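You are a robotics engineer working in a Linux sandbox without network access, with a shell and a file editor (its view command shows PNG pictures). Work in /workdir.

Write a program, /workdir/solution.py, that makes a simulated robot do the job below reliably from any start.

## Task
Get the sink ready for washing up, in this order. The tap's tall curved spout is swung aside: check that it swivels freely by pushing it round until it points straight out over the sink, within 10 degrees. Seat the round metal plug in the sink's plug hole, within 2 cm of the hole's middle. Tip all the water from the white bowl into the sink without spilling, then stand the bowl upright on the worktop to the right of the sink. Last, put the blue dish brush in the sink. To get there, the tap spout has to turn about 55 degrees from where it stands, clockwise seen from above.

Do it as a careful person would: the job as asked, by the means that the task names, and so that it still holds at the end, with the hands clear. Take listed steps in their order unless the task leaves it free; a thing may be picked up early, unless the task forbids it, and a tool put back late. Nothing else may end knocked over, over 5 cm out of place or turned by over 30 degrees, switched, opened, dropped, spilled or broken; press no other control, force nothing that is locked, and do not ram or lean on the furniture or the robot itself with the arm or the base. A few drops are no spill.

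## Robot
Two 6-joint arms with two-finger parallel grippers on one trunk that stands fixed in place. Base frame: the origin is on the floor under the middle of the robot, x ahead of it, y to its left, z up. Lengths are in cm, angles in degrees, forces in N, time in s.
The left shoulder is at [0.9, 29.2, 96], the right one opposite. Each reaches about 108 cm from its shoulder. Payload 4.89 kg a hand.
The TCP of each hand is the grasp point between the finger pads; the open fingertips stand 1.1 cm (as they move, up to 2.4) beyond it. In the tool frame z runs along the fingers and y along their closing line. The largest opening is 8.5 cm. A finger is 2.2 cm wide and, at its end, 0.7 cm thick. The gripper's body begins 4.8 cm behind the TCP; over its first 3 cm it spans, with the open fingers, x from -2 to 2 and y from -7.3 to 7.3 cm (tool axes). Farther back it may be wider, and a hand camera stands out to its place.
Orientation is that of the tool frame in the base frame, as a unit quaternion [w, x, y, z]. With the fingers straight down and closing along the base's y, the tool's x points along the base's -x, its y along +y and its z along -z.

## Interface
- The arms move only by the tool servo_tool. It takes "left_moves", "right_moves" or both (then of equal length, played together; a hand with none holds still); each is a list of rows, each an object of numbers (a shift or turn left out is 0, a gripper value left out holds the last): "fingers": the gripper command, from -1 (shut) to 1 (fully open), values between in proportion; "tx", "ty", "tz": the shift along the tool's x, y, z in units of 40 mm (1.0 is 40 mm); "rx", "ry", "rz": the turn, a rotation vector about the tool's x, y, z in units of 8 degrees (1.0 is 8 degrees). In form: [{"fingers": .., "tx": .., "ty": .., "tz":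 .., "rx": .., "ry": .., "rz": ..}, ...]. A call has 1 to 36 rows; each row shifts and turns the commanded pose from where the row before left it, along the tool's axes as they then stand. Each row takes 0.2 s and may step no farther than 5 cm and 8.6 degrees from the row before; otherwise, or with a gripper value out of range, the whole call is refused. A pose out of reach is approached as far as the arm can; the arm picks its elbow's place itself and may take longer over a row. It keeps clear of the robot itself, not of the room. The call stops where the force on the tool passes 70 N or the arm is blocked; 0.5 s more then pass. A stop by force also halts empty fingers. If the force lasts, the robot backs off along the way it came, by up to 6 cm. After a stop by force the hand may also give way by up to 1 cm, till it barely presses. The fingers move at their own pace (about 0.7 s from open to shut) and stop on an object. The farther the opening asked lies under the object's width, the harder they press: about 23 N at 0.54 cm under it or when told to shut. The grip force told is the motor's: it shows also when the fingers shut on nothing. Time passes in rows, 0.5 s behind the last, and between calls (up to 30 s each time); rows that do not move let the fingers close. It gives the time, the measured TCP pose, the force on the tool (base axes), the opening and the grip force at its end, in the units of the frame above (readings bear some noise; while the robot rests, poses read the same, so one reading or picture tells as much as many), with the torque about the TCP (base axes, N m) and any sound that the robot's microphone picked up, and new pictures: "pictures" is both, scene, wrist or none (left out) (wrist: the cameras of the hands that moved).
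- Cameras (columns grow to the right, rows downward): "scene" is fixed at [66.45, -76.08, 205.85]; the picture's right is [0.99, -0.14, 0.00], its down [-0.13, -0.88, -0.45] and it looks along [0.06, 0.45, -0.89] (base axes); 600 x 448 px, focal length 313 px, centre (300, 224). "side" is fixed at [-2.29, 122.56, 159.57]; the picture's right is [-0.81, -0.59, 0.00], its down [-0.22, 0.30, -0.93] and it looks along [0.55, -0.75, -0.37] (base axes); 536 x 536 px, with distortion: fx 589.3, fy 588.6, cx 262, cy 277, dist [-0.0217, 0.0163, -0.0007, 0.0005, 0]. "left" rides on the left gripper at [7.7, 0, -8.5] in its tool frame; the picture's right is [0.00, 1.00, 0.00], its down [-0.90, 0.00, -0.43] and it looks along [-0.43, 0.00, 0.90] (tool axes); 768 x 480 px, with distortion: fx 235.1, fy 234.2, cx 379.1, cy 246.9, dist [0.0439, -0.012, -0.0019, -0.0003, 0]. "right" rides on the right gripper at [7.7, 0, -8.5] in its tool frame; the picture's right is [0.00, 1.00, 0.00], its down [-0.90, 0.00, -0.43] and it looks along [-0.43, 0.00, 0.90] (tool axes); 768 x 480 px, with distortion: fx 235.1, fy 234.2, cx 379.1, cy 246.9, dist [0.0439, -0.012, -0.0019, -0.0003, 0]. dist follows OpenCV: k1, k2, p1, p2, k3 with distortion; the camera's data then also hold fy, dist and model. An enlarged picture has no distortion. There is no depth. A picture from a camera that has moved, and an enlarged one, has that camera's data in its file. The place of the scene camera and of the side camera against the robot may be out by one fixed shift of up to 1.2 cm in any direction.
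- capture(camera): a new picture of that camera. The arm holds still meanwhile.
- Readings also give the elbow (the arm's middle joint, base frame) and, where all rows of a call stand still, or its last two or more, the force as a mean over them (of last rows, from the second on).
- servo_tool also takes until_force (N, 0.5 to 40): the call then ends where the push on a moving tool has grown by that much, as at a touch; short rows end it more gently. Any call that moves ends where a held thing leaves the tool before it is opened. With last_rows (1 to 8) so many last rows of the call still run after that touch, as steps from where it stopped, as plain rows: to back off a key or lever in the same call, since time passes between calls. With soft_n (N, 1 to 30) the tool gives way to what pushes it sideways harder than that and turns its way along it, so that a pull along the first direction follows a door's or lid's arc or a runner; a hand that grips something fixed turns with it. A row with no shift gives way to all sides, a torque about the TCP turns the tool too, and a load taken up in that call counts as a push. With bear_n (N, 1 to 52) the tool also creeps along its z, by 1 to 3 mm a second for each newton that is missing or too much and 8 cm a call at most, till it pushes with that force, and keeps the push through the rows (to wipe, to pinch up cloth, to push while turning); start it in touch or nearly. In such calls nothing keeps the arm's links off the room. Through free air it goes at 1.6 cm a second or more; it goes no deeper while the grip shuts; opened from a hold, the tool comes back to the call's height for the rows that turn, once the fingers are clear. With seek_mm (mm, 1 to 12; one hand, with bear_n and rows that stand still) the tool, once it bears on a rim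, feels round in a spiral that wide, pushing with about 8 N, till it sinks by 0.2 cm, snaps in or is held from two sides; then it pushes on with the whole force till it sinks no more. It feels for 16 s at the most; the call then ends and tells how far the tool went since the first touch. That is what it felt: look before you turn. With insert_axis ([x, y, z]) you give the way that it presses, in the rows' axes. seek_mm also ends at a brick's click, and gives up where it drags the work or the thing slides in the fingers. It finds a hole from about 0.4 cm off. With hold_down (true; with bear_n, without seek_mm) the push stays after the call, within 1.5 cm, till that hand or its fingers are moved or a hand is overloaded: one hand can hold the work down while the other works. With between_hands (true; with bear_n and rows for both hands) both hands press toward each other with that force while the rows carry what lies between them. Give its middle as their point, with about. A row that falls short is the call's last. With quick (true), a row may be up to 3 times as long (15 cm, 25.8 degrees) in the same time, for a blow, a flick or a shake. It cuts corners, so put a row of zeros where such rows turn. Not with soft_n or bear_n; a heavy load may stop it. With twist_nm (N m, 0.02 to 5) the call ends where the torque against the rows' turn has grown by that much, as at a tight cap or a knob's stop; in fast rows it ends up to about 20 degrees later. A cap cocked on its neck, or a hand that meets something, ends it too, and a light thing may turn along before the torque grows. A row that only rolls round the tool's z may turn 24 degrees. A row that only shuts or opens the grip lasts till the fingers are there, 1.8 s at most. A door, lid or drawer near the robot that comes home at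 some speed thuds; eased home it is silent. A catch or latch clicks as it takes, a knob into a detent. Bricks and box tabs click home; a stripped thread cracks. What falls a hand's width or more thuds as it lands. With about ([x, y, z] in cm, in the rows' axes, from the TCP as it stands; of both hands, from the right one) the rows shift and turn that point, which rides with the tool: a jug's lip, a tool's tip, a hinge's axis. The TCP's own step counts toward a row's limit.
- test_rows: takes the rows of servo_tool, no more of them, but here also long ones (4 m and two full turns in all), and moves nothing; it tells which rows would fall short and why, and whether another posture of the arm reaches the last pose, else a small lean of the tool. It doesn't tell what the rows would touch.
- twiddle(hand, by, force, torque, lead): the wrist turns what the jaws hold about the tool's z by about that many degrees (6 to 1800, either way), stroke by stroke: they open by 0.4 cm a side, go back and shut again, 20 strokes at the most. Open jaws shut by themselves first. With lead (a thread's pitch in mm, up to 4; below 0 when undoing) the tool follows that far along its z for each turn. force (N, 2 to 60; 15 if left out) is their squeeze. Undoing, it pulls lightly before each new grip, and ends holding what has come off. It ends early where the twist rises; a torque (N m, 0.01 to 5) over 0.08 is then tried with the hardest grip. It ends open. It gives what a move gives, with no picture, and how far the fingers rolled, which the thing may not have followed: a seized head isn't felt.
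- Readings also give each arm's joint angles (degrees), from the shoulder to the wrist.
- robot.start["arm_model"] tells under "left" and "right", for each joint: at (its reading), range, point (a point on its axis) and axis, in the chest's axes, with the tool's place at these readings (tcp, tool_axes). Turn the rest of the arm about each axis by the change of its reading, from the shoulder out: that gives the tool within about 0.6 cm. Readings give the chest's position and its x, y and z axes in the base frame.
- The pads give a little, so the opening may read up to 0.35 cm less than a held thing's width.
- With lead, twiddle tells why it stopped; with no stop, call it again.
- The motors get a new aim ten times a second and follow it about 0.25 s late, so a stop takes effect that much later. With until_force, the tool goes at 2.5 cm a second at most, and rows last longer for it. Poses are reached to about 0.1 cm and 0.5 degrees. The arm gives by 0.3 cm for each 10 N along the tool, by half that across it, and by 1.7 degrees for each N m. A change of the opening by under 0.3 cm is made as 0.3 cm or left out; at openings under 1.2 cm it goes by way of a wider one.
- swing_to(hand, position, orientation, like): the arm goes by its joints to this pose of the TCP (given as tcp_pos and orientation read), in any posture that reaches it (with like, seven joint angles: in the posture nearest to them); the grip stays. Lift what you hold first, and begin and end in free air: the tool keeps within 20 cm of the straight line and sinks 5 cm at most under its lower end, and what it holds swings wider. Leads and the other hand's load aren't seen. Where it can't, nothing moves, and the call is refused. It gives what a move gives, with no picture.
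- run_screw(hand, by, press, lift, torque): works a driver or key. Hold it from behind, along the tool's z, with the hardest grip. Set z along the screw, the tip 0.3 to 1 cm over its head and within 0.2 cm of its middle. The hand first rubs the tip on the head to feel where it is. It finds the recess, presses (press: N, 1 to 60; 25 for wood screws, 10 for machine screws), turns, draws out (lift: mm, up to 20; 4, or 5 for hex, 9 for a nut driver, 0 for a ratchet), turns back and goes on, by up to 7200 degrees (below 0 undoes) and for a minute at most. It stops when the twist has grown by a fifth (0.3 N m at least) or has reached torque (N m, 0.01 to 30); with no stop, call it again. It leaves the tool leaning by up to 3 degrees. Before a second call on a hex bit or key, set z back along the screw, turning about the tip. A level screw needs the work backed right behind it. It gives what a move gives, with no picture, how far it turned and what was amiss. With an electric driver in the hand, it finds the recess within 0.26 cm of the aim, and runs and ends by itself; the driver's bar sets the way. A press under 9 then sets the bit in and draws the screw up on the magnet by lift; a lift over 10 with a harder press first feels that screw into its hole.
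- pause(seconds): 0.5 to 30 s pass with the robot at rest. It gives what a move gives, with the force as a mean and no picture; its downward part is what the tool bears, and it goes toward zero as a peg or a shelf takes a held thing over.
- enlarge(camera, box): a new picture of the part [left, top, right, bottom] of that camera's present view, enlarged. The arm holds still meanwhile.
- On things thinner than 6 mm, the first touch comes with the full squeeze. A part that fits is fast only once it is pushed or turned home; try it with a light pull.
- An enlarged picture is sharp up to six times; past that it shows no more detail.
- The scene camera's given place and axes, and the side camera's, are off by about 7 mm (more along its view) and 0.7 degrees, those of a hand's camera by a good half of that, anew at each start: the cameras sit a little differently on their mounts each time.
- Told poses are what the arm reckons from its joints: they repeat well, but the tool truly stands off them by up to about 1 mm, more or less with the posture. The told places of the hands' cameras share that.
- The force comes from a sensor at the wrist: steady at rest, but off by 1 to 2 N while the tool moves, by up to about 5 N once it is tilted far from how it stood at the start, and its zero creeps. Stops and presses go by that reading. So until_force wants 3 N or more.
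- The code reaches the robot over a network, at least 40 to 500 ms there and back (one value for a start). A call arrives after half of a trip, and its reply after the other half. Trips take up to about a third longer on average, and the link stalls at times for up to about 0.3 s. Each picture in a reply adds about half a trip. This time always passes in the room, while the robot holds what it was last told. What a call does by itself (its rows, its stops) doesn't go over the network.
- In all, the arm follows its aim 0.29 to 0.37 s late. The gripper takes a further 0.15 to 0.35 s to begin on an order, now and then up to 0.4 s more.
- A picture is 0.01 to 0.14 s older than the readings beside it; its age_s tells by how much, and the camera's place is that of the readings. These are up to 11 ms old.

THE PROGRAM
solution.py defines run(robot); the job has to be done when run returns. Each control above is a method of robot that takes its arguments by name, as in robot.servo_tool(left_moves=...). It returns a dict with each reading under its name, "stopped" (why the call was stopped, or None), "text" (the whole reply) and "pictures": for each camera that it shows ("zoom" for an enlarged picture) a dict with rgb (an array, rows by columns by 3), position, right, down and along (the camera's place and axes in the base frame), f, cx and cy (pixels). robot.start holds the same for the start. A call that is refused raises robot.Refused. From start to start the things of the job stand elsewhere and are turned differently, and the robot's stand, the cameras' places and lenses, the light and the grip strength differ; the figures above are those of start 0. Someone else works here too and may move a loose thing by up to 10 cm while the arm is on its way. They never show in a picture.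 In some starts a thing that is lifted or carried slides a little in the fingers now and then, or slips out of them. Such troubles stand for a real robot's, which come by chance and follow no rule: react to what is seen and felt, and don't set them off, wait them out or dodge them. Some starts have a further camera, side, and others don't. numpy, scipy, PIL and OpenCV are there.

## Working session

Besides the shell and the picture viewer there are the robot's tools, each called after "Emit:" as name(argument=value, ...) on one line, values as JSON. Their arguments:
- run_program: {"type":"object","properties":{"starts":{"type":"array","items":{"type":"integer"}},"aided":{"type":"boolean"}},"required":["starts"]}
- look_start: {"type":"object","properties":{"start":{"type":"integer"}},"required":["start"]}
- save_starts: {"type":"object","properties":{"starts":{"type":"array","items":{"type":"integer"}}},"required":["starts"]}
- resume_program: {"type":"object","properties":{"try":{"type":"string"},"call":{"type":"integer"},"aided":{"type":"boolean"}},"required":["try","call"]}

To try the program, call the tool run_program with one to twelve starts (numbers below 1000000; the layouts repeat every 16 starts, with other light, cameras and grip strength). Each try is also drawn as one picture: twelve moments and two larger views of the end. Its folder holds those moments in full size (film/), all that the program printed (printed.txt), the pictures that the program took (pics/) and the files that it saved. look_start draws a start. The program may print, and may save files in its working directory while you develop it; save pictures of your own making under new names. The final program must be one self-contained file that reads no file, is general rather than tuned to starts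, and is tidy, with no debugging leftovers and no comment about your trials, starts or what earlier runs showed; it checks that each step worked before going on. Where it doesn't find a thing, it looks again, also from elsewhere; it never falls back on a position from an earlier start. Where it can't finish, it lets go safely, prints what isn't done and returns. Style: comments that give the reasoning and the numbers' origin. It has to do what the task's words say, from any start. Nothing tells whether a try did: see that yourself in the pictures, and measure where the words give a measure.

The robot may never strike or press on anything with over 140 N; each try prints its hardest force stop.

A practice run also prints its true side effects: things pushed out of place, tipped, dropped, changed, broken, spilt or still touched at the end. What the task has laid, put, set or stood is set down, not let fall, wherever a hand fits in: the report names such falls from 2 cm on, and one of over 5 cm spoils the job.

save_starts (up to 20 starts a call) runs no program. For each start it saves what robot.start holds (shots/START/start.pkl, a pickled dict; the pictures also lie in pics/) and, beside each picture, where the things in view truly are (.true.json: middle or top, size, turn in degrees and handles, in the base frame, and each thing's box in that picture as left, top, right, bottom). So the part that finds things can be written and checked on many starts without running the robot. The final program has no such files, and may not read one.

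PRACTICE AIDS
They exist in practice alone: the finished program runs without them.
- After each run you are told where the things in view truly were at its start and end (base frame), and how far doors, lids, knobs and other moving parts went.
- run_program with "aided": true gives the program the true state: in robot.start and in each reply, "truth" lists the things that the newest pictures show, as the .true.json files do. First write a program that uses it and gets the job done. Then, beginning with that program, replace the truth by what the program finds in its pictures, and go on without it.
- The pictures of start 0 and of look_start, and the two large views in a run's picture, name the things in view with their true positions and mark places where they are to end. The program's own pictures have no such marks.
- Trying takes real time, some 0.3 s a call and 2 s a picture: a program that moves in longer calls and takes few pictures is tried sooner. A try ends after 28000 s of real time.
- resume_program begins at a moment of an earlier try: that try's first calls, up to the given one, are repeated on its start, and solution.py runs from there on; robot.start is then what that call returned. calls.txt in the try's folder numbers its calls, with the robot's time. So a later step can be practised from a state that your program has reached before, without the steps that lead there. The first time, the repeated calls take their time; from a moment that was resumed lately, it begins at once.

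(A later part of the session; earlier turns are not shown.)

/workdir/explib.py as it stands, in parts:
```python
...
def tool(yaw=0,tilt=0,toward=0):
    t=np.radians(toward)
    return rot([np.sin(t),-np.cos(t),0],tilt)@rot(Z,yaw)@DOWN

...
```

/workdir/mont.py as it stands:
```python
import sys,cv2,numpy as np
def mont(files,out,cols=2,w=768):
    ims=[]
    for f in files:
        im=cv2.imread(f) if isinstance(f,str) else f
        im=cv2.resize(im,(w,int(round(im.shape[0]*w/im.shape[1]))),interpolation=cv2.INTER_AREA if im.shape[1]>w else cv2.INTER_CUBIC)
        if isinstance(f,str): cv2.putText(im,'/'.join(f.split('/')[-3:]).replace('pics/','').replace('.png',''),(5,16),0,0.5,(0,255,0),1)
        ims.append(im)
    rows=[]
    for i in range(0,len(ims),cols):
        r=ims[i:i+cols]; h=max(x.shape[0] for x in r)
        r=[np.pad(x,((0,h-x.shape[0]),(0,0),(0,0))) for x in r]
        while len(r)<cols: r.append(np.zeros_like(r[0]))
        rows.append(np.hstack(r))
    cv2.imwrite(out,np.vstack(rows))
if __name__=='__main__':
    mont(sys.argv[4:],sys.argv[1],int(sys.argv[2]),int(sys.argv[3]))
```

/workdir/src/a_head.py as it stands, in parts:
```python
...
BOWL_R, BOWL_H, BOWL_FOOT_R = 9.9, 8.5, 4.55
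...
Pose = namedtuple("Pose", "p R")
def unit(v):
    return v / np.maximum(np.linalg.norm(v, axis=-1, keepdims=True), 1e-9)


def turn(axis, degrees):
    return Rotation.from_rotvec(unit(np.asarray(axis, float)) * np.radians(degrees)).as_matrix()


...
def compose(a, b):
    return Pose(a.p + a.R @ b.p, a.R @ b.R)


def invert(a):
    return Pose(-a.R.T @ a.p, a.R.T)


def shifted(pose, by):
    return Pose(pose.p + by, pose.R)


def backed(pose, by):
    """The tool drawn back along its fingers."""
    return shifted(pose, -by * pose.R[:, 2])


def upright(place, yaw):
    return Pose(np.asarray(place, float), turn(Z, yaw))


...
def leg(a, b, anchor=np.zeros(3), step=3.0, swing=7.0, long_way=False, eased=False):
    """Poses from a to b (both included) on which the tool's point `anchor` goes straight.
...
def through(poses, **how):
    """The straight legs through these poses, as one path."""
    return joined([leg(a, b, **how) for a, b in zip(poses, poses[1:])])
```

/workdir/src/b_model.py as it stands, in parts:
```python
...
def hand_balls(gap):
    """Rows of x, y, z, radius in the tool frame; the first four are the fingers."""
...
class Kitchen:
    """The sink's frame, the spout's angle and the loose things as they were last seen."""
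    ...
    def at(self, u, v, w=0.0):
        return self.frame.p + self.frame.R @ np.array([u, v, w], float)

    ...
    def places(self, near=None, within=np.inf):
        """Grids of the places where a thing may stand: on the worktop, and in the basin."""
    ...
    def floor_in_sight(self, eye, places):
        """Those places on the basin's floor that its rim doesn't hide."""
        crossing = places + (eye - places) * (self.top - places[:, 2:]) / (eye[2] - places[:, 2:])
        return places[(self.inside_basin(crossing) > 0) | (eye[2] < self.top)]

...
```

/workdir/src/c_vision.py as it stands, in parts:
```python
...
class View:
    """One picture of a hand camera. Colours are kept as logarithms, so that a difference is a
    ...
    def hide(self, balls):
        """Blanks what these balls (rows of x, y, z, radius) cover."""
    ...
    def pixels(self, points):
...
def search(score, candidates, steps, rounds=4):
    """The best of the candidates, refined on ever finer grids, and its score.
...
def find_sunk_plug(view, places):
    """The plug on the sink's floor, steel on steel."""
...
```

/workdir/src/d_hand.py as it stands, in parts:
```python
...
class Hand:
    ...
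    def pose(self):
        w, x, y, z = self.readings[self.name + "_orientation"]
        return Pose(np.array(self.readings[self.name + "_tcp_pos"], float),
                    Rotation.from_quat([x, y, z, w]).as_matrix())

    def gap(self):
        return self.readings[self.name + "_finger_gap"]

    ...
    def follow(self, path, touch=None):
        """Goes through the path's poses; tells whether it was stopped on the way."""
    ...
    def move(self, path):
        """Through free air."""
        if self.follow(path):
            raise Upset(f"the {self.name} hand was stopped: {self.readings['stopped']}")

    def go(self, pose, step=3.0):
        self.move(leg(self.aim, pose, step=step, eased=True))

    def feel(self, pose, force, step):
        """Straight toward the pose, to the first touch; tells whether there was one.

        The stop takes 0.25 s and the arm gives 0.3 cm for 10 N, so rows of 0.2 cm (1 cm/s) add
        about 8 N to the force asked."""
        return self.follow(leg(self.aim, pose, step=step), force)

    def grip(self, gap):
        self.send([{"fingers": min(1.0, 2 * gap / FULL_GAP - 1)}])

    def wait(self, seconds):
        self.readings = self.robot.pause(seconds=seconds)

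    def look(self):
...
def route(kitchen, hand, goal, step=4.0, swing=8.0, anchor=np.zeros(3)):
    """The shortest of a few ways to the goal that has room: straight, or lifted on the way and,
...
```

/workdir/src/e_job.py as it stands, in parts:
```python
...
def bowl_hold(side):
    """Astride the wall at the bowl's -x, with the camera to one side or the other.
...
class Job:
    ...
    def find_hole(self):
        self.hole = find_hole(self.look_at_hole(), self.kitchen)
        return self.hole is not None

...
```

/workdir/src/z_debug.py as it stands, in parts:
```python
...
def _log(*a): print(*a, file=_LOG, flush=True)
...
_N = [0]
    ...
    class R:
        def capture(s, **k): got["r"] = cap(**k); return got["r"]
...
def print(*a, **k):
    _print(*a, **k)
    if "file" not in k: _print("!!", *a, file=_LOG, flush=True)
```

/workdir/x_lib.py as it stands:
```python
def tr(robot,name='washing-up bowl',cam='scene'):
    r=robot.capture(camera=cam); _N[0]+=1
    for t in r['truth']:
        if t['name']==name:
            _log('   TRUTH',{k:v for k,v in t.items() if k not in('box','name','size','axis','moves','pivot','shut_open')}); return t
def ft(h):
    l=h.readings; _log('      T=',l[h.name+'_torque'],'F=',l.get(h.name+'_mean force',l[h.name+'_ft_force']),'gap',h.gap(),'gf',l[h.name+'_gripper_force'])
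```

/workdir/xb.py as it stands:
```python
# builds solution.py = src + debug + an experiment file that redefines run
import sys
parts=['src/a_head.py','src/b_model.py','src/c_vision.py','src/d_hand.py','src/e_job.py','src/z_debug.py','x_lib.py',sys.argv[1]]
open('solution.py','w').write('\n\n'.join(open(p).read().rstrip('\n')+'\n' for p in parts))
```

```bash
cd /workdir && python3 - <<'EOF'
import cv2,numpy as np
ns=[137,144,157,182,189,202]
ims=[cv2.resize(cv2.imread(f'runs/011_start6/pics/{n}_left.png')[230:480,220:560],None,fx=1.9,fy=1.9,interpolation=cv2.INTER_CUBIC) for n in ns]
ims=[np.clip(255*(i/255.)**0.5,0,255).astype(np.uint8) for i in ims]
cv2.imwrite('my/droop3.png',np.vstack([np.hstack(ims[i:i+3]) for i in range(0,6,3)]))
EOF
```

```text
(no output)
```

View /workdir/my/droop3.png

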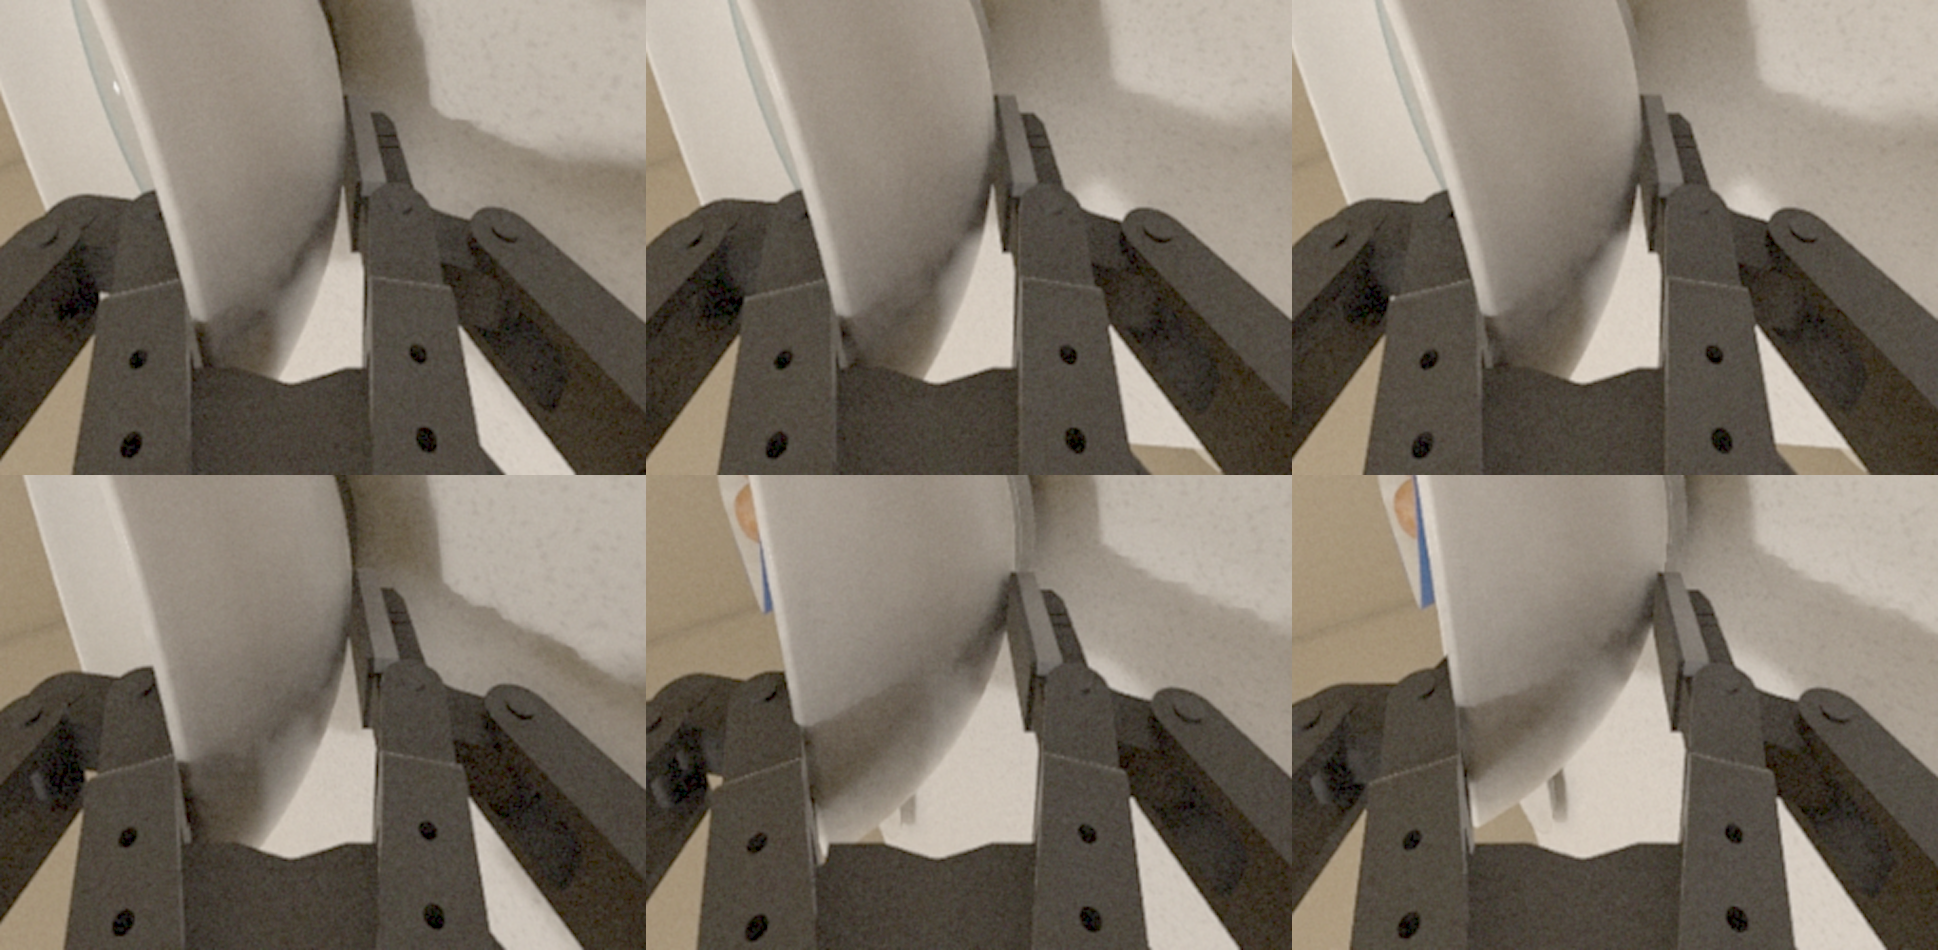

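```bash
cd /workdir && cat >> x_lib.py <<'EOF'
def hold2(lean,zr,yr=-0.9,side=1):
    z, x = np.sin(np.radians(lean)) * X - np.cos(np.radians(lean)) * Z, -side * Y
    out=-np.cos(np.radians(lean))*X-np.sin(np.radians(lean))*Z
    rim=np.array([-9.7,0,8.5])
    return Pose(rim-zr*z-yr*out, np.array([x, np.cross(z, x), z]).T)
def inhand(robot,h,sign=1):
    r=robot.capture(camera='scene'); _N[0]+=1
    t=[t for t in r['truth'] if t['name']=='washing-up bowl'][0]
    P=h.pose(); fwd=unit(np.cross(Z,P.R[:,0])*[1,1,0]); d=np.array(t['centre'])-P.p
    c=np.array([d@fwd,d[2]]); z=np.array([P.R[:,2]@fwd,P.R[2,2]]); lean=np.degrees(np.arctan2(z[0],-z[1])); out=np.array([z[1],-z[0]])
    s=''
    for sg in (1,-1)[:1+(0<t['tilt']<12)]:
        a=np.radians(sg*t['tilt']); rim=c-9.7*np.array([np.cos(a),-np.sin(a)])+4.25*np.array([np.sin(a),np.cos(a)])
        s+=f" | rel {lean+sg*t['tilt']:.0f} zr {rim@z:.2f} yr {rim@out:.2f}"
    l=h.readings; n=h.name
    _log(f"   STATE gap {h.gap():.2f} gf {l[n+'_gripper_force']} Fz {l.get(n+'_mean force',l[n+'_ft_force'])[2]:.1f} T {np.linalg.norm(l[n+'_torque']):.2f} tilt {t['tilt']} cz {t['centre'][2]} side {d@unit(P.R[:,0]*[1,1,0]):.1f}",s)
    return t
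EOF
cat > x9.py <<'EOF'
def trial(robot,h,yaw,lean,zr,yr,gaps):
    _log('=========',lean,zr)
    t=tr(robot); c=np.array(t['centre']); c[2]=91
    G=compose(upright(c,yaw),hold2(lean,zr,yr))
    h.grip(7); h.go(backed(G,8)); h.go(backed(G,1.5),step=1.5); h.wait(.5)
    h.feel(G,4,0.2)
    for g in gaps:
        h.grip(g); h.wait(.5); _log('   STATE asked',round(g,2)); inhand(robot,h)
        if h.readings['left_gripper_force']>9: break
    h.look(); _log('   STATE lift')
    for i in range(2):
        h.go(shifted(h.aim,1.3*Z),step=0.4); h.wait(.5); inhand(robot,h)
    h.look(); _log('   STATE shake')
    for step,eased in ((2,True),(3,True),(3,False),(4.9,False)):
        a=h.aim; b=shifted(a,9.8*Z)
        h.follow(leg(a,b,step=step,eased=eased)); h.follow(leg(b,a,step=step,eased=eased)); h.wait(.5); inhand(robot,h)
    h.look()
    h.follow(leg(h.aim,G,step=0.4)); h.grip(7); h.follow(leg(h.aim,backed(G,8)))
def run(robot):
    job=Job(robot); job.kitchen=Kitchen(upright([92.3,20,91],0)); h=job.left
    trial(robot,h,30,65,-2.6,-2.2,np.arange(4.7,2,-.32))
    trial(robot,h,30,75,-2.6,-2.7,np.arange(5.7,2,-.32))
    trial(robot,h,30,55,-2.6,-1.75,np.arange(3.8,1,-.32))
EOF
python3 xb.py x9.py
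```

```text
(no output)
```

Emit:
resume_program(try="008_start6", call=86, aided=true)

```text
start 6: the program ran to its end; ended at 420 s after 144 calls; force stops 0; side effects: none; picture: runs/012_start6/film.png
truly, at the start (base frame, cm): tap spout middle [108.3, 13.6, 118.2], turned to 55.0 degrees (shut 0.0, open 60.0); plug middle [83.9, -24.5, 92.3], turned 97.0 degrees; kitchen sink plug hole top [92.3, 20.0, 74.0], turned -90.0 degrees; washing-up bowl middle [75.4, 69.8, 95.2], turned 9.0 degrees; sink bowl middle [89.5, 20.0, 75.2], turned -90.0 degrees; right worktop top [88.8, -47.3, 91.0], turned -90.0 degrees; dish brush middle [73.6, -39.7, 93.0], turned 13.0 degrees; sink bowl inside top [89.3, 20.0, 74.0], turned -90.0 degrees
truly, at the end (base frame, cm): tap spout middle [105.0, 20.1, 118.2], turned to -1.0 degrees (shut 0.0, open 60.0); plug middle [92.3, 20.6, 75.3], turned -157.0 degrees; kitchen sink plug hole top [92.3, 20.0, 74.0], turned -90.0 degrees; washing-up bowl middle [76.9, 69.5, 95.2], turned 1.0 degrees; sink bowl middle [89.5, 20.0, 75.2], turned -90.0 degrees; right worktop top [88.8, -47.3, 91.0], turned -90.0 degrees; dish brush middle [62.3, 6.6, 93.0], turned 89.0 degrees; sink bowl inside top [89.3, 20.0, 74.0], turned -90.0 degrees
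truly, parts that move: tap spout turns from 0 (shut) to 60 (open) degrees: 55 at the start, -1 to 55 on the way, -1 at the end
```

```bash
cd /workdir && grep "STATE\|===\|SHORT" runs/012_start6/log.txt | cut -c1-200;  ls runs/012_start6/pics | grep left.png | tr '\n' ' '
```

```text
========= 65 -2.6
   STATE asked 4.7
   STATE gap 4.71 gf 0.0 Fz 0.8 T 0.09 tilt 0 cz 95.2 side 0.0  | rel 65 zr -2.64 yr -2.20
   STATE asked 4.38
   STATE gap 4.45 gf 0.1 Fz 0.8 T 0.11 tilt 0 cz 95.2 side 0.0  | rel 65 zr -2.64 yr -2.20
   STATE asked 4.06
   STATE gap 4.10 gf 1.9 Fz 3.8 T 0.21 tilt 0 cz 95.2 side -0.0  | rel 65 zr -2.59 yr -2.09
   STATE asked 3.74
   STATE gap 3.99 gf 11.2 Fz 1.1 T 0.72 tilt 0 cz 95.2 side 0.0  | rel 64 zr -2.56 yr -2.36
   STATE lift
   STATE gap 4.29 gf 16.7 Fz -10.9 T 1.04 tilt 2 cz 96.1 side 0.2  | rel 67 zr -2.43 yr -2.36 | rel 63 zr -2.41 yr -1.62
   STATE gap 4.29 gf 16.5 Fz -11.4 T 1.00 tilt 3 cz 97.5 side 0.3  | rel 68 zr -2.41 yr -2.56 | rel 62 zr -2.38 yr -1.45
   STATE shake
   STATE gap 4.33 gf 16.9 Fz -10.5 T 1.03 tilt 3 cz 97.4 side 0.2  | rel 68 zr -2.38 yr -2.46 | rel 62 zr -2.35 yr -1.35
   STATE gap 4.33 gf 17.4 Fz -10.6 T 1.06 tilt 3 cz 97.4 side 0.2  | rel 68 zr -2.42 yr -2.44 | rel 62 zr -2.40 yr -1.34
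   STATE gap 4.33 gf 17.0 Fz -11.0 T 1.07 tilt 3 cz 97.4 side 0.2  | rel 68 zr -2.38 yr -2.42 | rel 62 zr -2.35 yr -1.31
   STATE gap 4.37 gf 17.5 Fz -10.9 T 1.03 tilt 4 cz 97.3 side 0.2  | rel 69 zr -2.34 yr -2.51 | rel 61 zr -2.30 yr -1.03
========= 75 -2.6
    #52 t=312 l rows=9 {'until_force': 4} at=[68.2 65.5 96.5] e=0.68/0.3 F=[0.8, -0.5, 1.1] gap=6.99 gf=0.0 SHORT stopped in row 7 (left hand): the force on the tool changed by as much as was asked; t
   STATE asked 5.7
   STATE gap 5.74 gf 0.0 Fz 0.9 T 0.10 tilt 0 cz 95.2 side 0.1  | rel 75 zr -1.94 yr -2.61
   STATE asked 5.38
   STATE gap 5.40 gf 0.1 Fz 0.9 T 0.10 tilt 0 cz 95.2 side 0.1  | rel 75 zr -1.93 yr -2.60
   STATE asked 5.06
   STATE gap 5.17 gf 1.2 Fz 3.5 T 0.13 tilt 0 cz 95.2 side 0.1  | rel 75 zr -1.91 yr -2.53
   STATE asked 4.74
   STATE gap 4.90 gf 3.0 Fz 6.8 T 0.16 tilt 0 cz 95.2 side 0.1  | rel 75 zr -1.85 yr -2.42
   STATE asked 4.42
   STATE gap 4.71 gf 14.0 Fz 2.3 T 0.75 tilt 3 cz 95.5 side 0.2  | rel 77 zr -1.97 yr -3.52 | rel 71 zr -2.12 yr -2.42
   STATE lift
   STATE gap 4.83 gf 20.2 Fz -11.1 T 1.06 tilt 1 cz 96.3 side 0.2  | rel 76 zr -1.76 yr -2.65 | rel 74 zr -1.81 yr -2.29
   STATE gap 4.83 gf 19.9 Fz -10.9 T 1.01 tilt 1 cz 97.6 side 0.2  | rel 76 zr -1.83 yr -2.66 | rel 74 zr -1.88 yr -2.29
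   STATE shake
   STATE gap 4.86 gf 21.0 Fz -10.2 T 1.14 tilt 1 cz 97.6 side 0.2  | rel 76 zr -1.77 yr -2.65 | rel 74 zr -1.82 yr -2.29
   STATE gap 4.86 gf 20.7 Fz -10.7 T 1.09 tilt 1 cz 97.5 side 0.2  | rel 76 zr -1.76 yr -2.57 | rel 74 zr -1.82 yr -2.20
   STATE gap 4.90 gf 21.2 Fz -11.0 T 1.06 tilt 1 cz 97.5 side 0.2  | rel 76 zr -1.73 yr -2.57 | rel 74 zr -1.78 yr -2.20
   STATE gap 5.36 gf 20.7 Fz -10.2 T 1.02 tilt 10 cz 96.0 side 0.2  | rel 85 zr -1.01 yr -2.73 | rel 65 zr -1.56 yr 0.90
========= 55 -2.6
   STATE asked 3.8
   STATE gap 3.76 gf 0.0 Fz 0.6 T 0.06 tilt 0 cz 95.2 side -0.1  | rel 55 zr -2.53 yr -1.68
   STATE asked 3.48
   STATE gap 3.50 gf 0.1 Fz 0.6 T 0.08 tilt 0 cz 95.2 side -0.1  | rel 55 zr -2.53 yr -1.68
   STATE asked 3.16
   STATE gap 3.23 gf 1.5 Fz 2.7 T 0.07 tilt 0 cz 95.2 side -0.1  | rel 55 zr -2.51 yr -1.59
   STATE asked 2.84
   STATE gap 3.08 gf 4.0 Fz 3.2 T 0.19 tilt 0 cz 95.2 side -0.0  | rel 54 zr -2.52 yr -1.58
   STATE asked 2.52
   STATE gap 2.96 gf 10.3 Fz 0.6 T 0.62 tilt 0 cz 95.3 side 0.1  | rel 54 zr -2.49 yr -1.91
   STATE lift
   STATE gap 3.34 gf 17.0 Fz -10.9 T 1.01 tilt 5 cz 95.6 side 0.6  | rel 60 zr -2.29 yr -2.04 | rel 50 zr -1.92 yr -0.23
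   STATE gap 3.38 gf 17.6 Fz -11.5 T 1.08 tilt 5 cz 96.9 side 0.5  | rel 60 zr -2.23 yr -1.87 | rel 50 zr -1.85 yr -0.06
   STATE shake
   STATE gap 3.38 gf 17.7 Fz -11.4 T 1.07 tilt 5 cz 96.9 side 0.5  | rel 60 zr -2.21 yr -1.87 | rel 50 zr -1.84 yr -0.07
   STATE gap 3.38 gf 17.8 Fz -11.0 T 1.08 tilt 5 cz 96.9 side 0.5  | rel 60 zr -2.16 yr -1.93 | rel 50 zr -1.78 yr -0.12
   STATE gap 3.38 gf 18.0 Fz -11.2 T 1.03 tilt 6 cz 96.9 side 0.5  | rel 61 zr -2.22 yr -2.05 | rel 49 zr -1.77 yr 0.12
   STATE gap 3.57 gf 18.0 Fz -11.5 T 1.04 tilt 7 cz 96.5 side 0.6  | rel 62 zr -2.08 yr -1.91 | rel 48 zr -1.56 yr 0.62
134_left.png 141_left.png 158_left.png 183_left.png 190_left.png 207_left.png 232_left.png 239_left.png 256_left.png 
```

```bash
cd /workdir && cat > x10.py <<'EOF'
def inhand2(robot,h):
    r=robot.capture(camera='scene'); _N[0]+=1
    t=[t for t in r['truth'] if t['name']=='washing-up bowl'][0]
    _log('   STATE',{k:v for k,v in t.items() if k not in('box','name','size')})
def run(robot):
    job=Job(robot); h=job.left
    T={t['name']:t for t in robot.capture(camera='scene')['truth']}
    job.kitchen=k=Kitchen(upright(np.array(T['kitchen sink plug hole']['top'])+17*Z,0)); k.spout=[0]
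    c=np.array(T['washing-up bowl']['centre']); c[2]=91
    hold=hold2(63,-2.7,-2.1); G=compose(upright(c,0),hold)
    h.grip(6.5); h.move(route(k,h,backed(G,8))); h.go(backed(G,1.5),step=1.5); h.wait(.5)
    h.feel(G,4,0.2); h.grip(3.45); h.wait(.5); inhand(robot,h)
    h.go(shifted(h.aim,2.5*Z),step=0.6); h.wait(.5); inhand(robot,h); h.look()
    def pose(tilt,hold):
        R = turn(Z, -90) @ turn(Y, tilt); lip=k.at(-11,9,11-5*tilt/100)
        return compose(Pose(lip - R @ [BOWL_R, 0, BOWL_H], R), hold)
    h.move(leg(h.aim,pose(0,hold),anchor=invert(hold).p,step=2,swing=5,eased=True)); h.wait(.5); inhand(robot,h); h.look()
    for a in range(0,45,15):
        h.move(through([pose(x,hold) for x in np.arange(a,a+15.1,1)])); h.wait(1); inhand(robot,h); h.look()
    for g in (3.1,2.75,2.4,2.05,1.7,1.3,0):
        h.grip(g); h.wait(.5); _log('   STATE asked',g); inhand(robot,h)
    h.look()
    h2=bowl_hold(1)
    h.go(pose(30,h2),step=1)
    for a in range(30,100,14):
        h.move(through([pose(x,h2) for x in np.arange(a,a+14.1,1)])); h.wait(1.5); inhand(robot,h); h.look()
    for a in range(100,0,-25):
        h.move(through([pose(x,h2) for x in np.arange(a,a-25.1,-5)])); h.wait(.5); inhand(robot,h); h.look()
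    for step,eased in ((2,True),(3,True),(3,False),(4.9,False)):
        a=h.aim; b=shifted(a,9.8*Z)
        h.follow(leg(a,b,step=step,eased=eased)); h.follow(leg(b,a,step=step,eased=eased)); h.wait(.5); inhand(robot,h)
    h.look()
EOF
python3 xb.py x10.py
```

```text
(no output)
```

Emit:
resume_program(try="008_start6", call=86, aided=true)

```text
start 6: the program ran to its end; ended at 413 s after 106 calls; force stops 0; side effects: suds bowl is still touched; picture: runs/013_start6/film.png
truly, at the start (base frame, cm): tap spout middle [108.3, 13.6, 118.2], turned to 55.0 degrees (shut 0.0, open 60.0); plug middle [83.9, -24.5, 92.3], turned 97.0 degrees; kitchen sink plug hole top [92.3, 20.0, 74.0], turned -90.0 degrees; washing-up bowl middle [75.4, 69.8, 95.2], turned 9.0 degrees; sink bowl middle [89.5, 20.0, 75.2], turned -90.0 degrees; right worktop top [88.8, -47.3, 91.0], turned -90.0 degrees; dish brush middle [73.6, -39.7, 93.0], turned 13.0 degrees; sink bowl inside top [89.3, 20.0, 74.0], turned -90.0 degrees
truly, at the end (base frame, cm): tap spout middle [105.0, 20.1, 118.2], turned to -1.0 degrees (shut 0.0, open 60.0); plug middle [92.3, 20.6, 75.3], turned -157.0 degrees; kitchen sink plug hole top [92.3, 20.0, 74.0], turned -90.0 degrees; washing-up bowl middle [81.5, 38.1, 95.3], turned -80.0 degrees; sink bowl middle [89.5, 20.0, 75.2], turned -90.0 degrees; right worktop top [88.8, -47.3, 91.0], turned -90.0 degrees; dish brush middle [62.3, 6.6, 93.0], turned 89.0 degrees; sink bowl inside top [89.3, 20.0, 74.0], turned -90.0 degrees
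truly, parts that move: tap spout turns from 0 (shut) to 60 (open) degrees: 55 at the start, -1 to 55 on the way, -1 at the end; tap lever turns from 0 (shut) to 40 (open) degrees: -0 at the start, -0 to -0 on the way, -0 at the end
```

```bash
cd /workdir && grep "STATE\|===\|SHORT" runs/013_start6/log.txt | cut -c1-200;  ls runs/013_start6/pics | grep left.png | tr '\n' ' '
```

```text
   STATE gap 3.84 gf 11.5 Fz 0.9 T 0.69 tilt 0 cz 95.3 side 0.0  | rel 62 zr -2.70 yr -2.34
   STATE gap 4.26 gf 17.0 Fz -11.1 T 0.90 tilt 5 cz 97.0 side -0.0  | rel 68 zr -2.38 yr -2.47 | rel 58 zr -2.27 yr -0.62
   STATE gap 4.26 gf 17.4 Fz -11.2 T 0.97 tilt 5 cz 97.3 side -0.1  | rel 68 zr -2.17 yr -2.42 | rel 58 zr -2.06 yr -0.58
   STATE gap 4.22 gf 17.1 Fz -11.5 T 0.95 tilt 19 cz 99.0 side -0.2  | rel 67 zr -2.28 yr -2.29
   STATE gap 3.99 gf 13.6 Fz -10.2 T 0.65 tilt 31 cz 101.6 side -0.1  | rel 65 zr -2.38 yr -2.43
   STATE gap 3.84 gf 9.9 Fz -7.6 T 0.29 tilt 44 cz 103.8 side -0.1  | rel 62 zr -2.54 yr -2.36
   STATE asked 3.1
   STATE gap 3.80 gf 9.4 Fz -7.3 T 0.27 tilt 44 cz 103.8 side -0.1  | rel 63 zr -2.53 yr -2.36
   STATE asked 2.75
   STATE gap 3.80 gf 9.0 Fz -7.4 T 0.28 tilt 44 cz 103.8 side -0.1  | rel 63 zr -2.53 yr -2.36
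   STATE asked 2.4
   STATE gap 3.80 gf 9.3 Fz -7.3 T 0.27 tilt 44 cz 103.8 side -0.1  | rel 63 zr -2.53 yr -2.36
   STATE asked 2.05
   STATE gap 3.80 gf 9.2 Fz -7.3 T 0.29 tilt 44 cz 103.8 side -0.1  | rel 63 zr -2.53 yr -2.36
   STATE asked 1.7
   STATE gap 3.80 gf 9.2 Fz -7.3 T 0.26 tilt 44 cz 103.8 side -0.1  | rel 63 zr -2.53 yr -2.36
   STATE asked 1.3
   STATE gap 3.80 gf 9.7 Fz -7.3 T 0.23 tilt 44 cz 103.8 side -0.1  | rel 63 zr -2.53 yr -2.36
   STATE asked 0
   STATE gap 3.80 gf 9.2 Fz -7.3 T 0.29 tilt 44 cz 103.8 side -0.1  | rel 63 zr -2.53 yr -2.36
   STATE gap 1.63 gf 17.0 Fz -7.2 T 0.33 tilt 39 cz 102.3 side -0.3  | rel 32 zr -1.90 yr -0.89
   STATE gap 1.63 gf 16.9 Fz -7.2 T 0.33 tilt 53 cz 104.0 side -0.3  | rel 32 zr -1.90 yr -0.89
   STATE gap 1.06 gf 20.3 Fz -6.9 T 0.38 tilt 54 cz 105.7 side -0.2  | rel 19 zr -1.78 yr -0.51
   STATE gap 1.06 gf 21.6 Fz -6.1 T 0.27 tilt 68 cz 106.2 side -0.3  | rel 19 zr -1.90 yr -0.55
   STATE gap 1.06 gf 20.7 Fz -5.7 T 0.21 tilt 82 cz 106.2 side -0.3  | rel 19 zr -1.85 yr -0.47
   STATE gap 1.06 gf 20.2 Fz -5.9 T 0.37 tilt 57 cz 105.8 side -0.2  | rel 19 zr -1.71 yr -0.49
   STATE gap 1.06 gf 20.8 Fz -6.1 T 0.38 tilt 33 cz 104.1 side -0.3  | rel 20 zr -1.80 yr -0.61
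   STATE gap 1.06 gf 20.7 Fz -6.1 T 0.43 tilt 8 cz 101.5 side -0.2  | rel 20 zr -1.71 yr -0.61 | rel 4 zr 0.69 yr 1.10
   STATE gap 1.63 gf 20.6 Fz -5.5 T 0.50 tilt 1 cz 96.1 side -0.2  | rel 38 zr -1.80 yr -1.26 | rel 36 zr -1.62 yr -0.94
   STATE gap 1.63 gf 21.0 Fz -5.7 T 0.44 tilt 1 cz 96.1 side -0.2  | rel 38 zr -1.80 yr -1.25 | rel 36 zr -1.62 yr -0.93
   STATE gap 1.67 gf 20.6 Fz -5.7 T 0.46 tilt 1 cz 96.0 side -0.2  | rel 38 zr -1.76 yr -1.19 | rel 36 zr -1.58 yr -0.87
   STATE gap 1.67 gf 20.4 Fz -5.8 T 0.47 tilt 0 cz 95.9 side -0.2  | rel 37 zr -1.65 yr -0.89
   STATE gap 1.82 gf 19.4 Fz -5.7 T 0.53 tilt 4 cz 95.3 side -0.2  | rel 41 zr -1.63 yr -0.97 | rel 33 zr -0.92 yr 0.32
129_left.png 134_left.png 138_left.png 142_left.png 146_left.png 168_left.png 173_left.png 177_left.png 181_left.png 185_left.png 189_left.png 193_left.png 197_left.png 201_left.png 205_left.png 222_left.png 
```

```bash
cd /workdir && python3 mont.py my/pour.png 4 480 runs/013_start6/pics/{129,134,138,142,146,168,173,177,181,185,189,193,197,201,205,222}_left.png
```

```text
(no output)
```

View /workdir/my/pour.png

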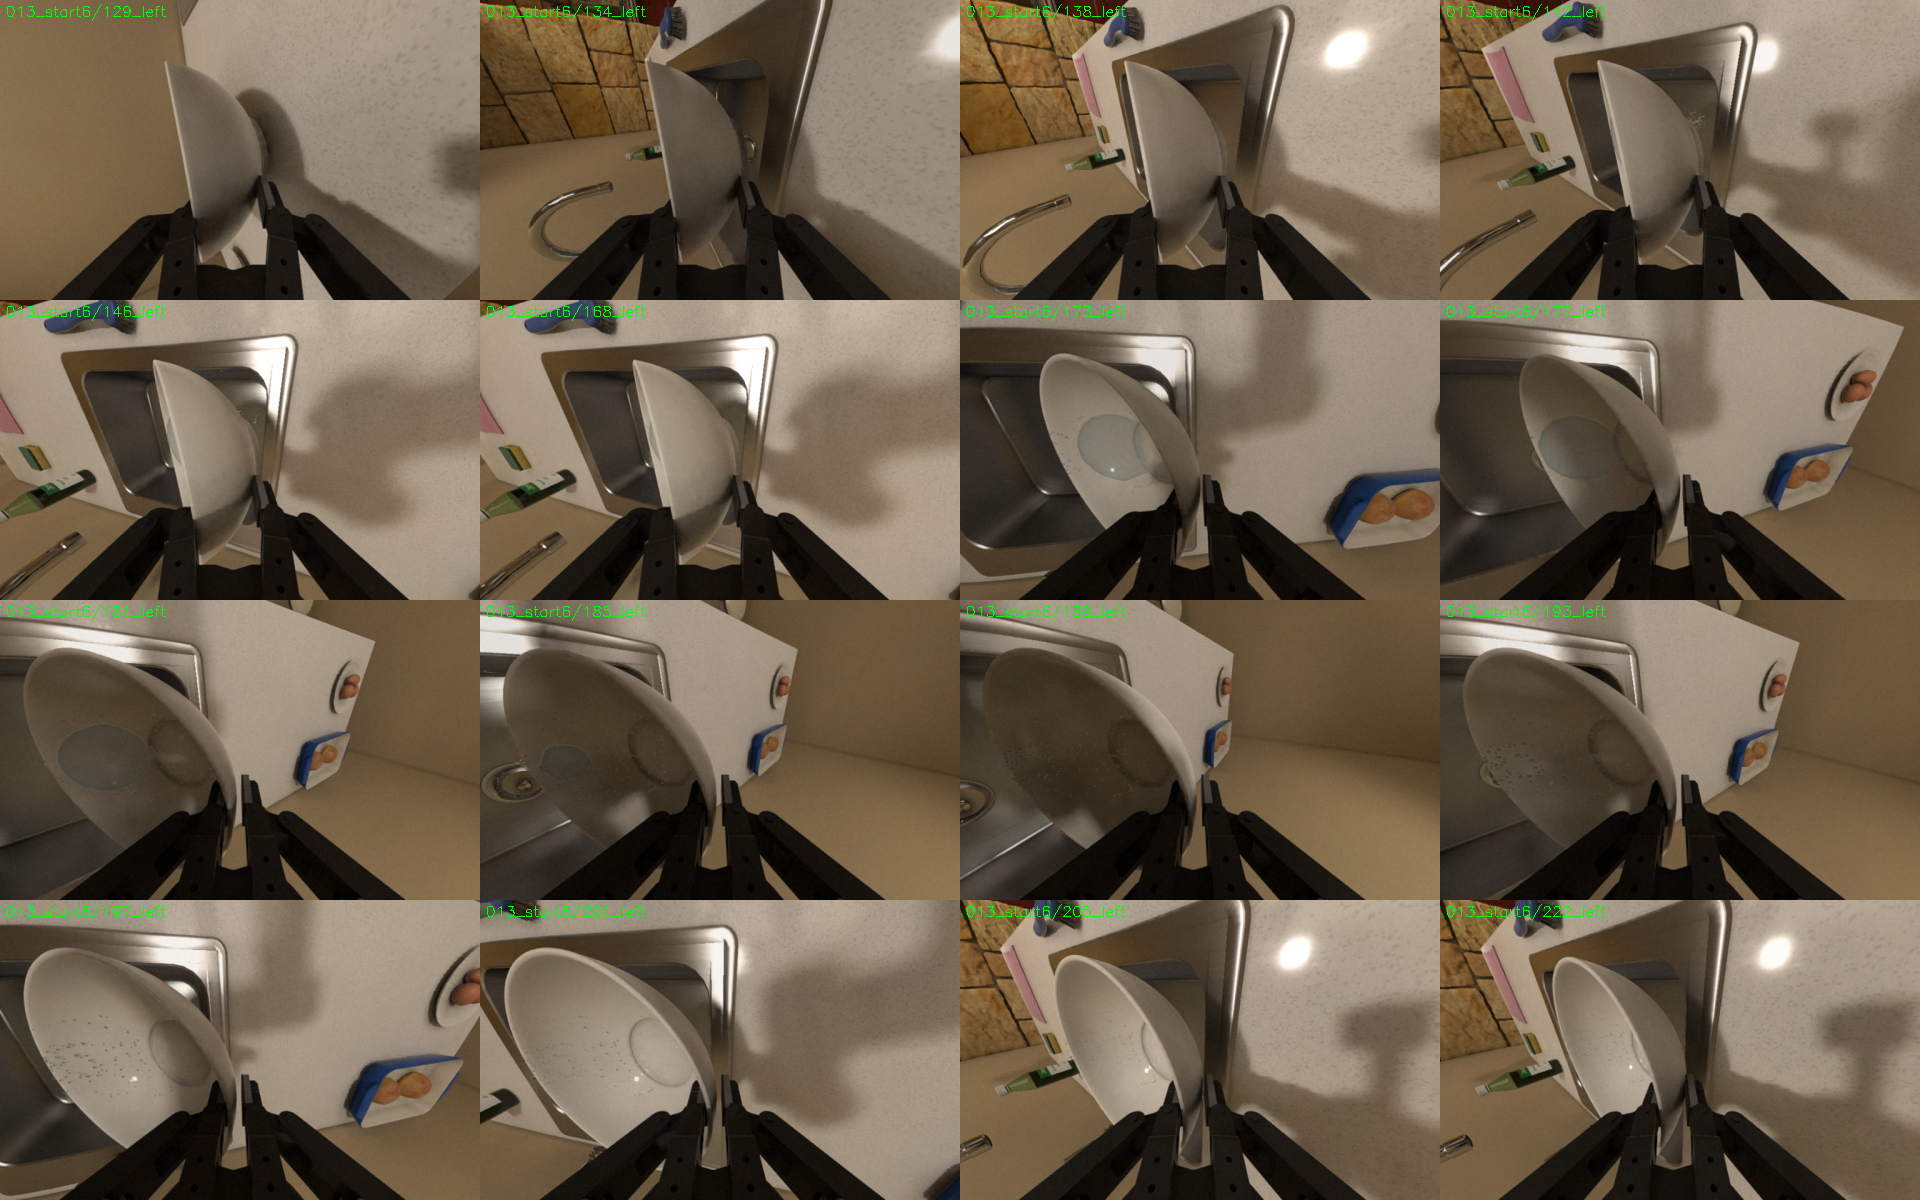

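```bash
cd /workdir && grep -n "look\|find_hole\|spot plug" runs/008_start6/log.txt | cut -c1-110 | head -40; ls runs/008_start6/pics | grep -v json | tr '\n' ' '
```

```text
5:    #5 look left shift=[ 0.45  0.09 -0.17] n=1 tap spout:[108.3, 13.6, 118.2]/55.0/ plug:[83.9, -24.5, 92.3]
8:  spot plug view5 -> <[ 83.68 -24.3   91.12] 0> q=[0.81] 0.7s
14:    #7 look left shift=[ 0.46  0.11 -0.13] n=2 tap spout:[108.3, 13.6, 118.2]/55.0/ plug:[83.9, -24.5, 92.3
17:    #9 look left shift=[ 0.47  0.09 -0.14] n=3 tap spout:[108.3, 13.6, 118.2]/55.0/ plug:[83.9, -24.5, 92.3
38:    #22 look left shift=[ 0.47  0.11 -0.12] n=4 tap spout:[105.0, 20.1, 118.2]/-1.0/ plug:[83.9, -24.5, 92.
41:    #24 look left shift=[ 0.47  0.09 -0.14] n=5 tap spout:[105.0, 20.1, 118.2]/-1.0/ plug:[83.9, -24.5, 92.
45:    #26 look left shift=[ 0.47  0.09 -0.14] n=6 tap spout:[105.0, 20.1, 118.2]/-1.0/ plug:[83.9, -24.5, 92.
46:  find_hole view26 <<run_path>.Kitchen object at 0x7ff13044e510> -> [92.07 20.11 74.12] q=[0.92] 0.0s
47:  find_hole  -> True q=[0.92] 0.1s
53:    #29 look right shift=[-0.64  0.22  0.59] n=1 tap spout:[105.0, 20.1, 118.2]/-1.0/ plug:[83.9, -24.5, 92
55:  spot plug view29 -> <[ 83.48 -24.35  91.12] 0> q=[0.75] 0.7s
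66:    #31 look right shift=[-0.62  0.22  0.6 ] n=2 tap spout:[105.0, 20.1, 118.2]/-1.0/ plug:[83.9, -24.5, 92
67:  spot plug view31 [ 83.48 -24.35  91.12] 14.00 -> <[ 83.68 -24.4   91.12] 0> q=[0.72] 0.0s
82:    #44 look right shift=[-0.62  0.22  0.59] n=3 tap spout:[105.0, 20.1, 118.2]/-1.0/ plug:[66.3, -15.9, 92
83:  spot plug view44 [ 66.03 -16.    91.12] 14.00 -> <[ 65.98 -15.85  91.12] 0> q=[0.85] 0.1s
92:    #47 look left shift=[ 0.47  0.09 -0.14] n=7 tap spout:[105.0, 20.1, 118.2]/-1.0/ plug:[66.3, -15.9, 92.
93:  spot plug view47 [ 65.98 -15.85  91.12] 14.00 -> <[ 65.93 -15.6   91.12] 0> q=[0.77] 0.0s
108:    #60 look left shift=[ 0.47  0.09 -0.14] n=7 tap spout:[105.0, 20.1, 118.2]/-1.0/ plug:[92.3, 20.6, 75.
109:  spot plug view60 [92.07 20.11 74.12] 14.00 -> <[91.93 20.2  74.12] 0> q=[0.89] 0.0s
113:    #62 look left shift=[ 0.47  0.09 -0.14] n=7 tap spout:[105.0, 20.1, 118.2]/-1.0/ plug:[92.3, 20.6, 75.
120:    #65 look right shift=[-0.62  0.22  0.59] n=4 tap spout:[105.0, 20.1, 118.2]/-1.0/ plug:[92.3, 20.6, 75
136:    #67 look right shift=[-0.61  0.22  0.59] n=5 tap spout:[105.0, 20.1, 118.2]/-1.0/ plug:[92.3, 20.6, 75
152:    #80 look right shift=[-0.6   0.2   0.59] n=6 tap spout:[105.0, 20.1, 118.2]/-1.0/ plug:[92.3, 20.6, 75
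157:    #82 look right shift=[-0.61  0.19  0.59] n=7 tap spout:[105.0, 20.1, 118.2]/-1.0/ plug:[92.3, 20.6, 75
170:    #85 look left shift=[ 0.47  0.09 -0.14] n=7 tap spout:[105.0, 20.1, 118.2]/-1.0/ plug:[92.3, 20.6, 75.
190:    #98 look left shift=[ 0.47  0.09 -0.14] n=7 tap spout:[105.0, 20.1, 118.2]/-1.0/ plug:[92.3, 20.6, 75.
194:    #100 look left shift=[ 0.47  0.09 -0.14] n=7 tap spout:[105.0, 20.1, 118.2]/-1.0/ plug:[92.3, 20.6, 75
198:    #102 look left shift=[ 0.47  0.09 -0.14] n=7 tap spout:[105.0, 20.1, 118.2]/-1.0/ plug:[92.3, 20.6, 75
203:    #105 look left shift=[ 0.47  0.09 -0.14] n=7 tap spout:[105.0, 20.1, 118.2]/-1.0/ plug:[92.3, 20.6, 75
210:    #108 look right shift=[-0.61  0.19  0.59] n=7 tap spout:[105.0, 20.1, 118.2]/-1.0/ plug:[92.3, 20.6, 7
214:    #110 look right shift=[-0.61  0.19  0.59] n=7 tap spout:[105.0, 20.1, 118.2]/-1.0/ plug:[92.3, 20.6, 7
218:    #112 look right shift=[-0.61  0.19  0.59] n=7 tap spout:[105.0, 20.1, 118.2]/-1.0/ plug:[92.3, 20.6, 7
000_left.png 000_right.png 000_scene.png 000_side.png 006_left.png 009_left.png 011_left.png 031_left.png 033_left.png 036_left.png 040_right.png 044_right.png 061_right.png 066_left.png 082_left.png 084_left.png 088_right.png 090_right.png 106_right.png 108_right.png 112_left.png 127_left.png 130_left.png 132_left.png 136_left.png 139_right.png 142_right.png 144_right.png 
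```

```bash
cd /workdir && cat > lv.py <<'EOF'
# loads the views of a debug run
import glob, pickle, re, numpy as np, cv2, os
S={}
exec('\n\n'.join(open(f'src/{n}.py').read() for n in ['a_head','b_model','c_vision','d_hand','e_job']),S)
globals().update({k:v for k,v in S.items() if not k.startswith('__')})
def views(run):
    vs=sorted(glob.glob(run+'/view*.pkl')); ps=[p for p in sorted(glob.glob(run+'/pics/*.png')) if re.search(r'_(left|right)\.png',p) and '/000_' not in p]
    return dict(zip([int(v[-7:-4]) for v in vs],zip(vs,ps[-len(vs):])))
def load(run,n):
    v,p=views(run)[n]; d=pickle.load(open(v,'rb')); pic=dict(d['pic']); pic['rgb']=cv2.imread(p)[:,:,::-1].copy()
    view=View(pic,Pose(*d['camera'])); tool=Pose(*d['tool']); balls=hand_balls(d['gap'])[:9]
    view.hide(np.c_[tool.p + balls[:, :3] @ tool.R.T, balls[:, 3] + 0.3])
    view.rgb=pic['rgb']; view.file=p; view.tool=tool; view.gap=d['gap']; view.hand=d['hand']
    view.truth={t['name']:t for t in d['truth'] or []}; view.k=Kitchen(Pose(*d['frame'])) if d['frame'] else None
    return view
def crop(view,P,half,size=400,gamma=0.7):
    c=view.pixels(np.array([P],float))[0]; r=half*view.focal[0]/np.linalg.norm(np.array(P)-view.camera.p)
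    M=np.array([[size/2/r,0,size/2-c[0]*size/2/r],[0,size/2/r,size/2-c[1]*size/2/r]])
    return np.clip(255*(cv2.warpAffine(view.rgb[:,:,::-1],M,(size,size),flags=cv2.INTER_CUBIC)/255.)**gamma,0,255).astype(np.uint8)
EOF
python3 - <<'EOF'
from lv import *
ims=[]
for n in (26,60,62,98):
    v=load('runs/008_start6',n); ims.append(crop(v,[92.3,20,74],7,450))
    w,f=v.k.places(np.array([92.3,20,74]),14)
    print(n,v.file,find_hole(v,v.k),find_sunk_plug(v,v.k.floor_in_sight(v.camera.p,f)))
cv2.imwrite('my/hole.png',np.hstack(ims))
EOF
```

```text
26 runs/008_start6/pics/036_left.png [92.06875 20.1125  74.125  ] Pose(p=array([91.63125, 20.25   , 74.125  ]), R=array([[1., 0., 0.],
       [0., 1., 0.],
       [0., 0., 1.]]))
60 runs/008_start6/pics/082_left.png None Pose(p=array([91.93125, 20.2    , 74.125  ]), R=array([[1., 0., 0.],
       [0., 1., 0.],
       [0., 0., 1.]]))
62 runs/008_start6/pics/084_left.png None Pose(p=array([92.08125, 20.7    , 74.125  ]), R=array([[1., 0., 0.],
       [0., 1., 0.],
       [0., 0., 1.]]))
98 runs/008_start6/pics/127_left.png None Pose(p=array([92.08125, 21.3    , 74.125  ]), R=array([[1., 0., 0.],
       [0., 1., 0.],
       [0., 0., 1.]]))
```

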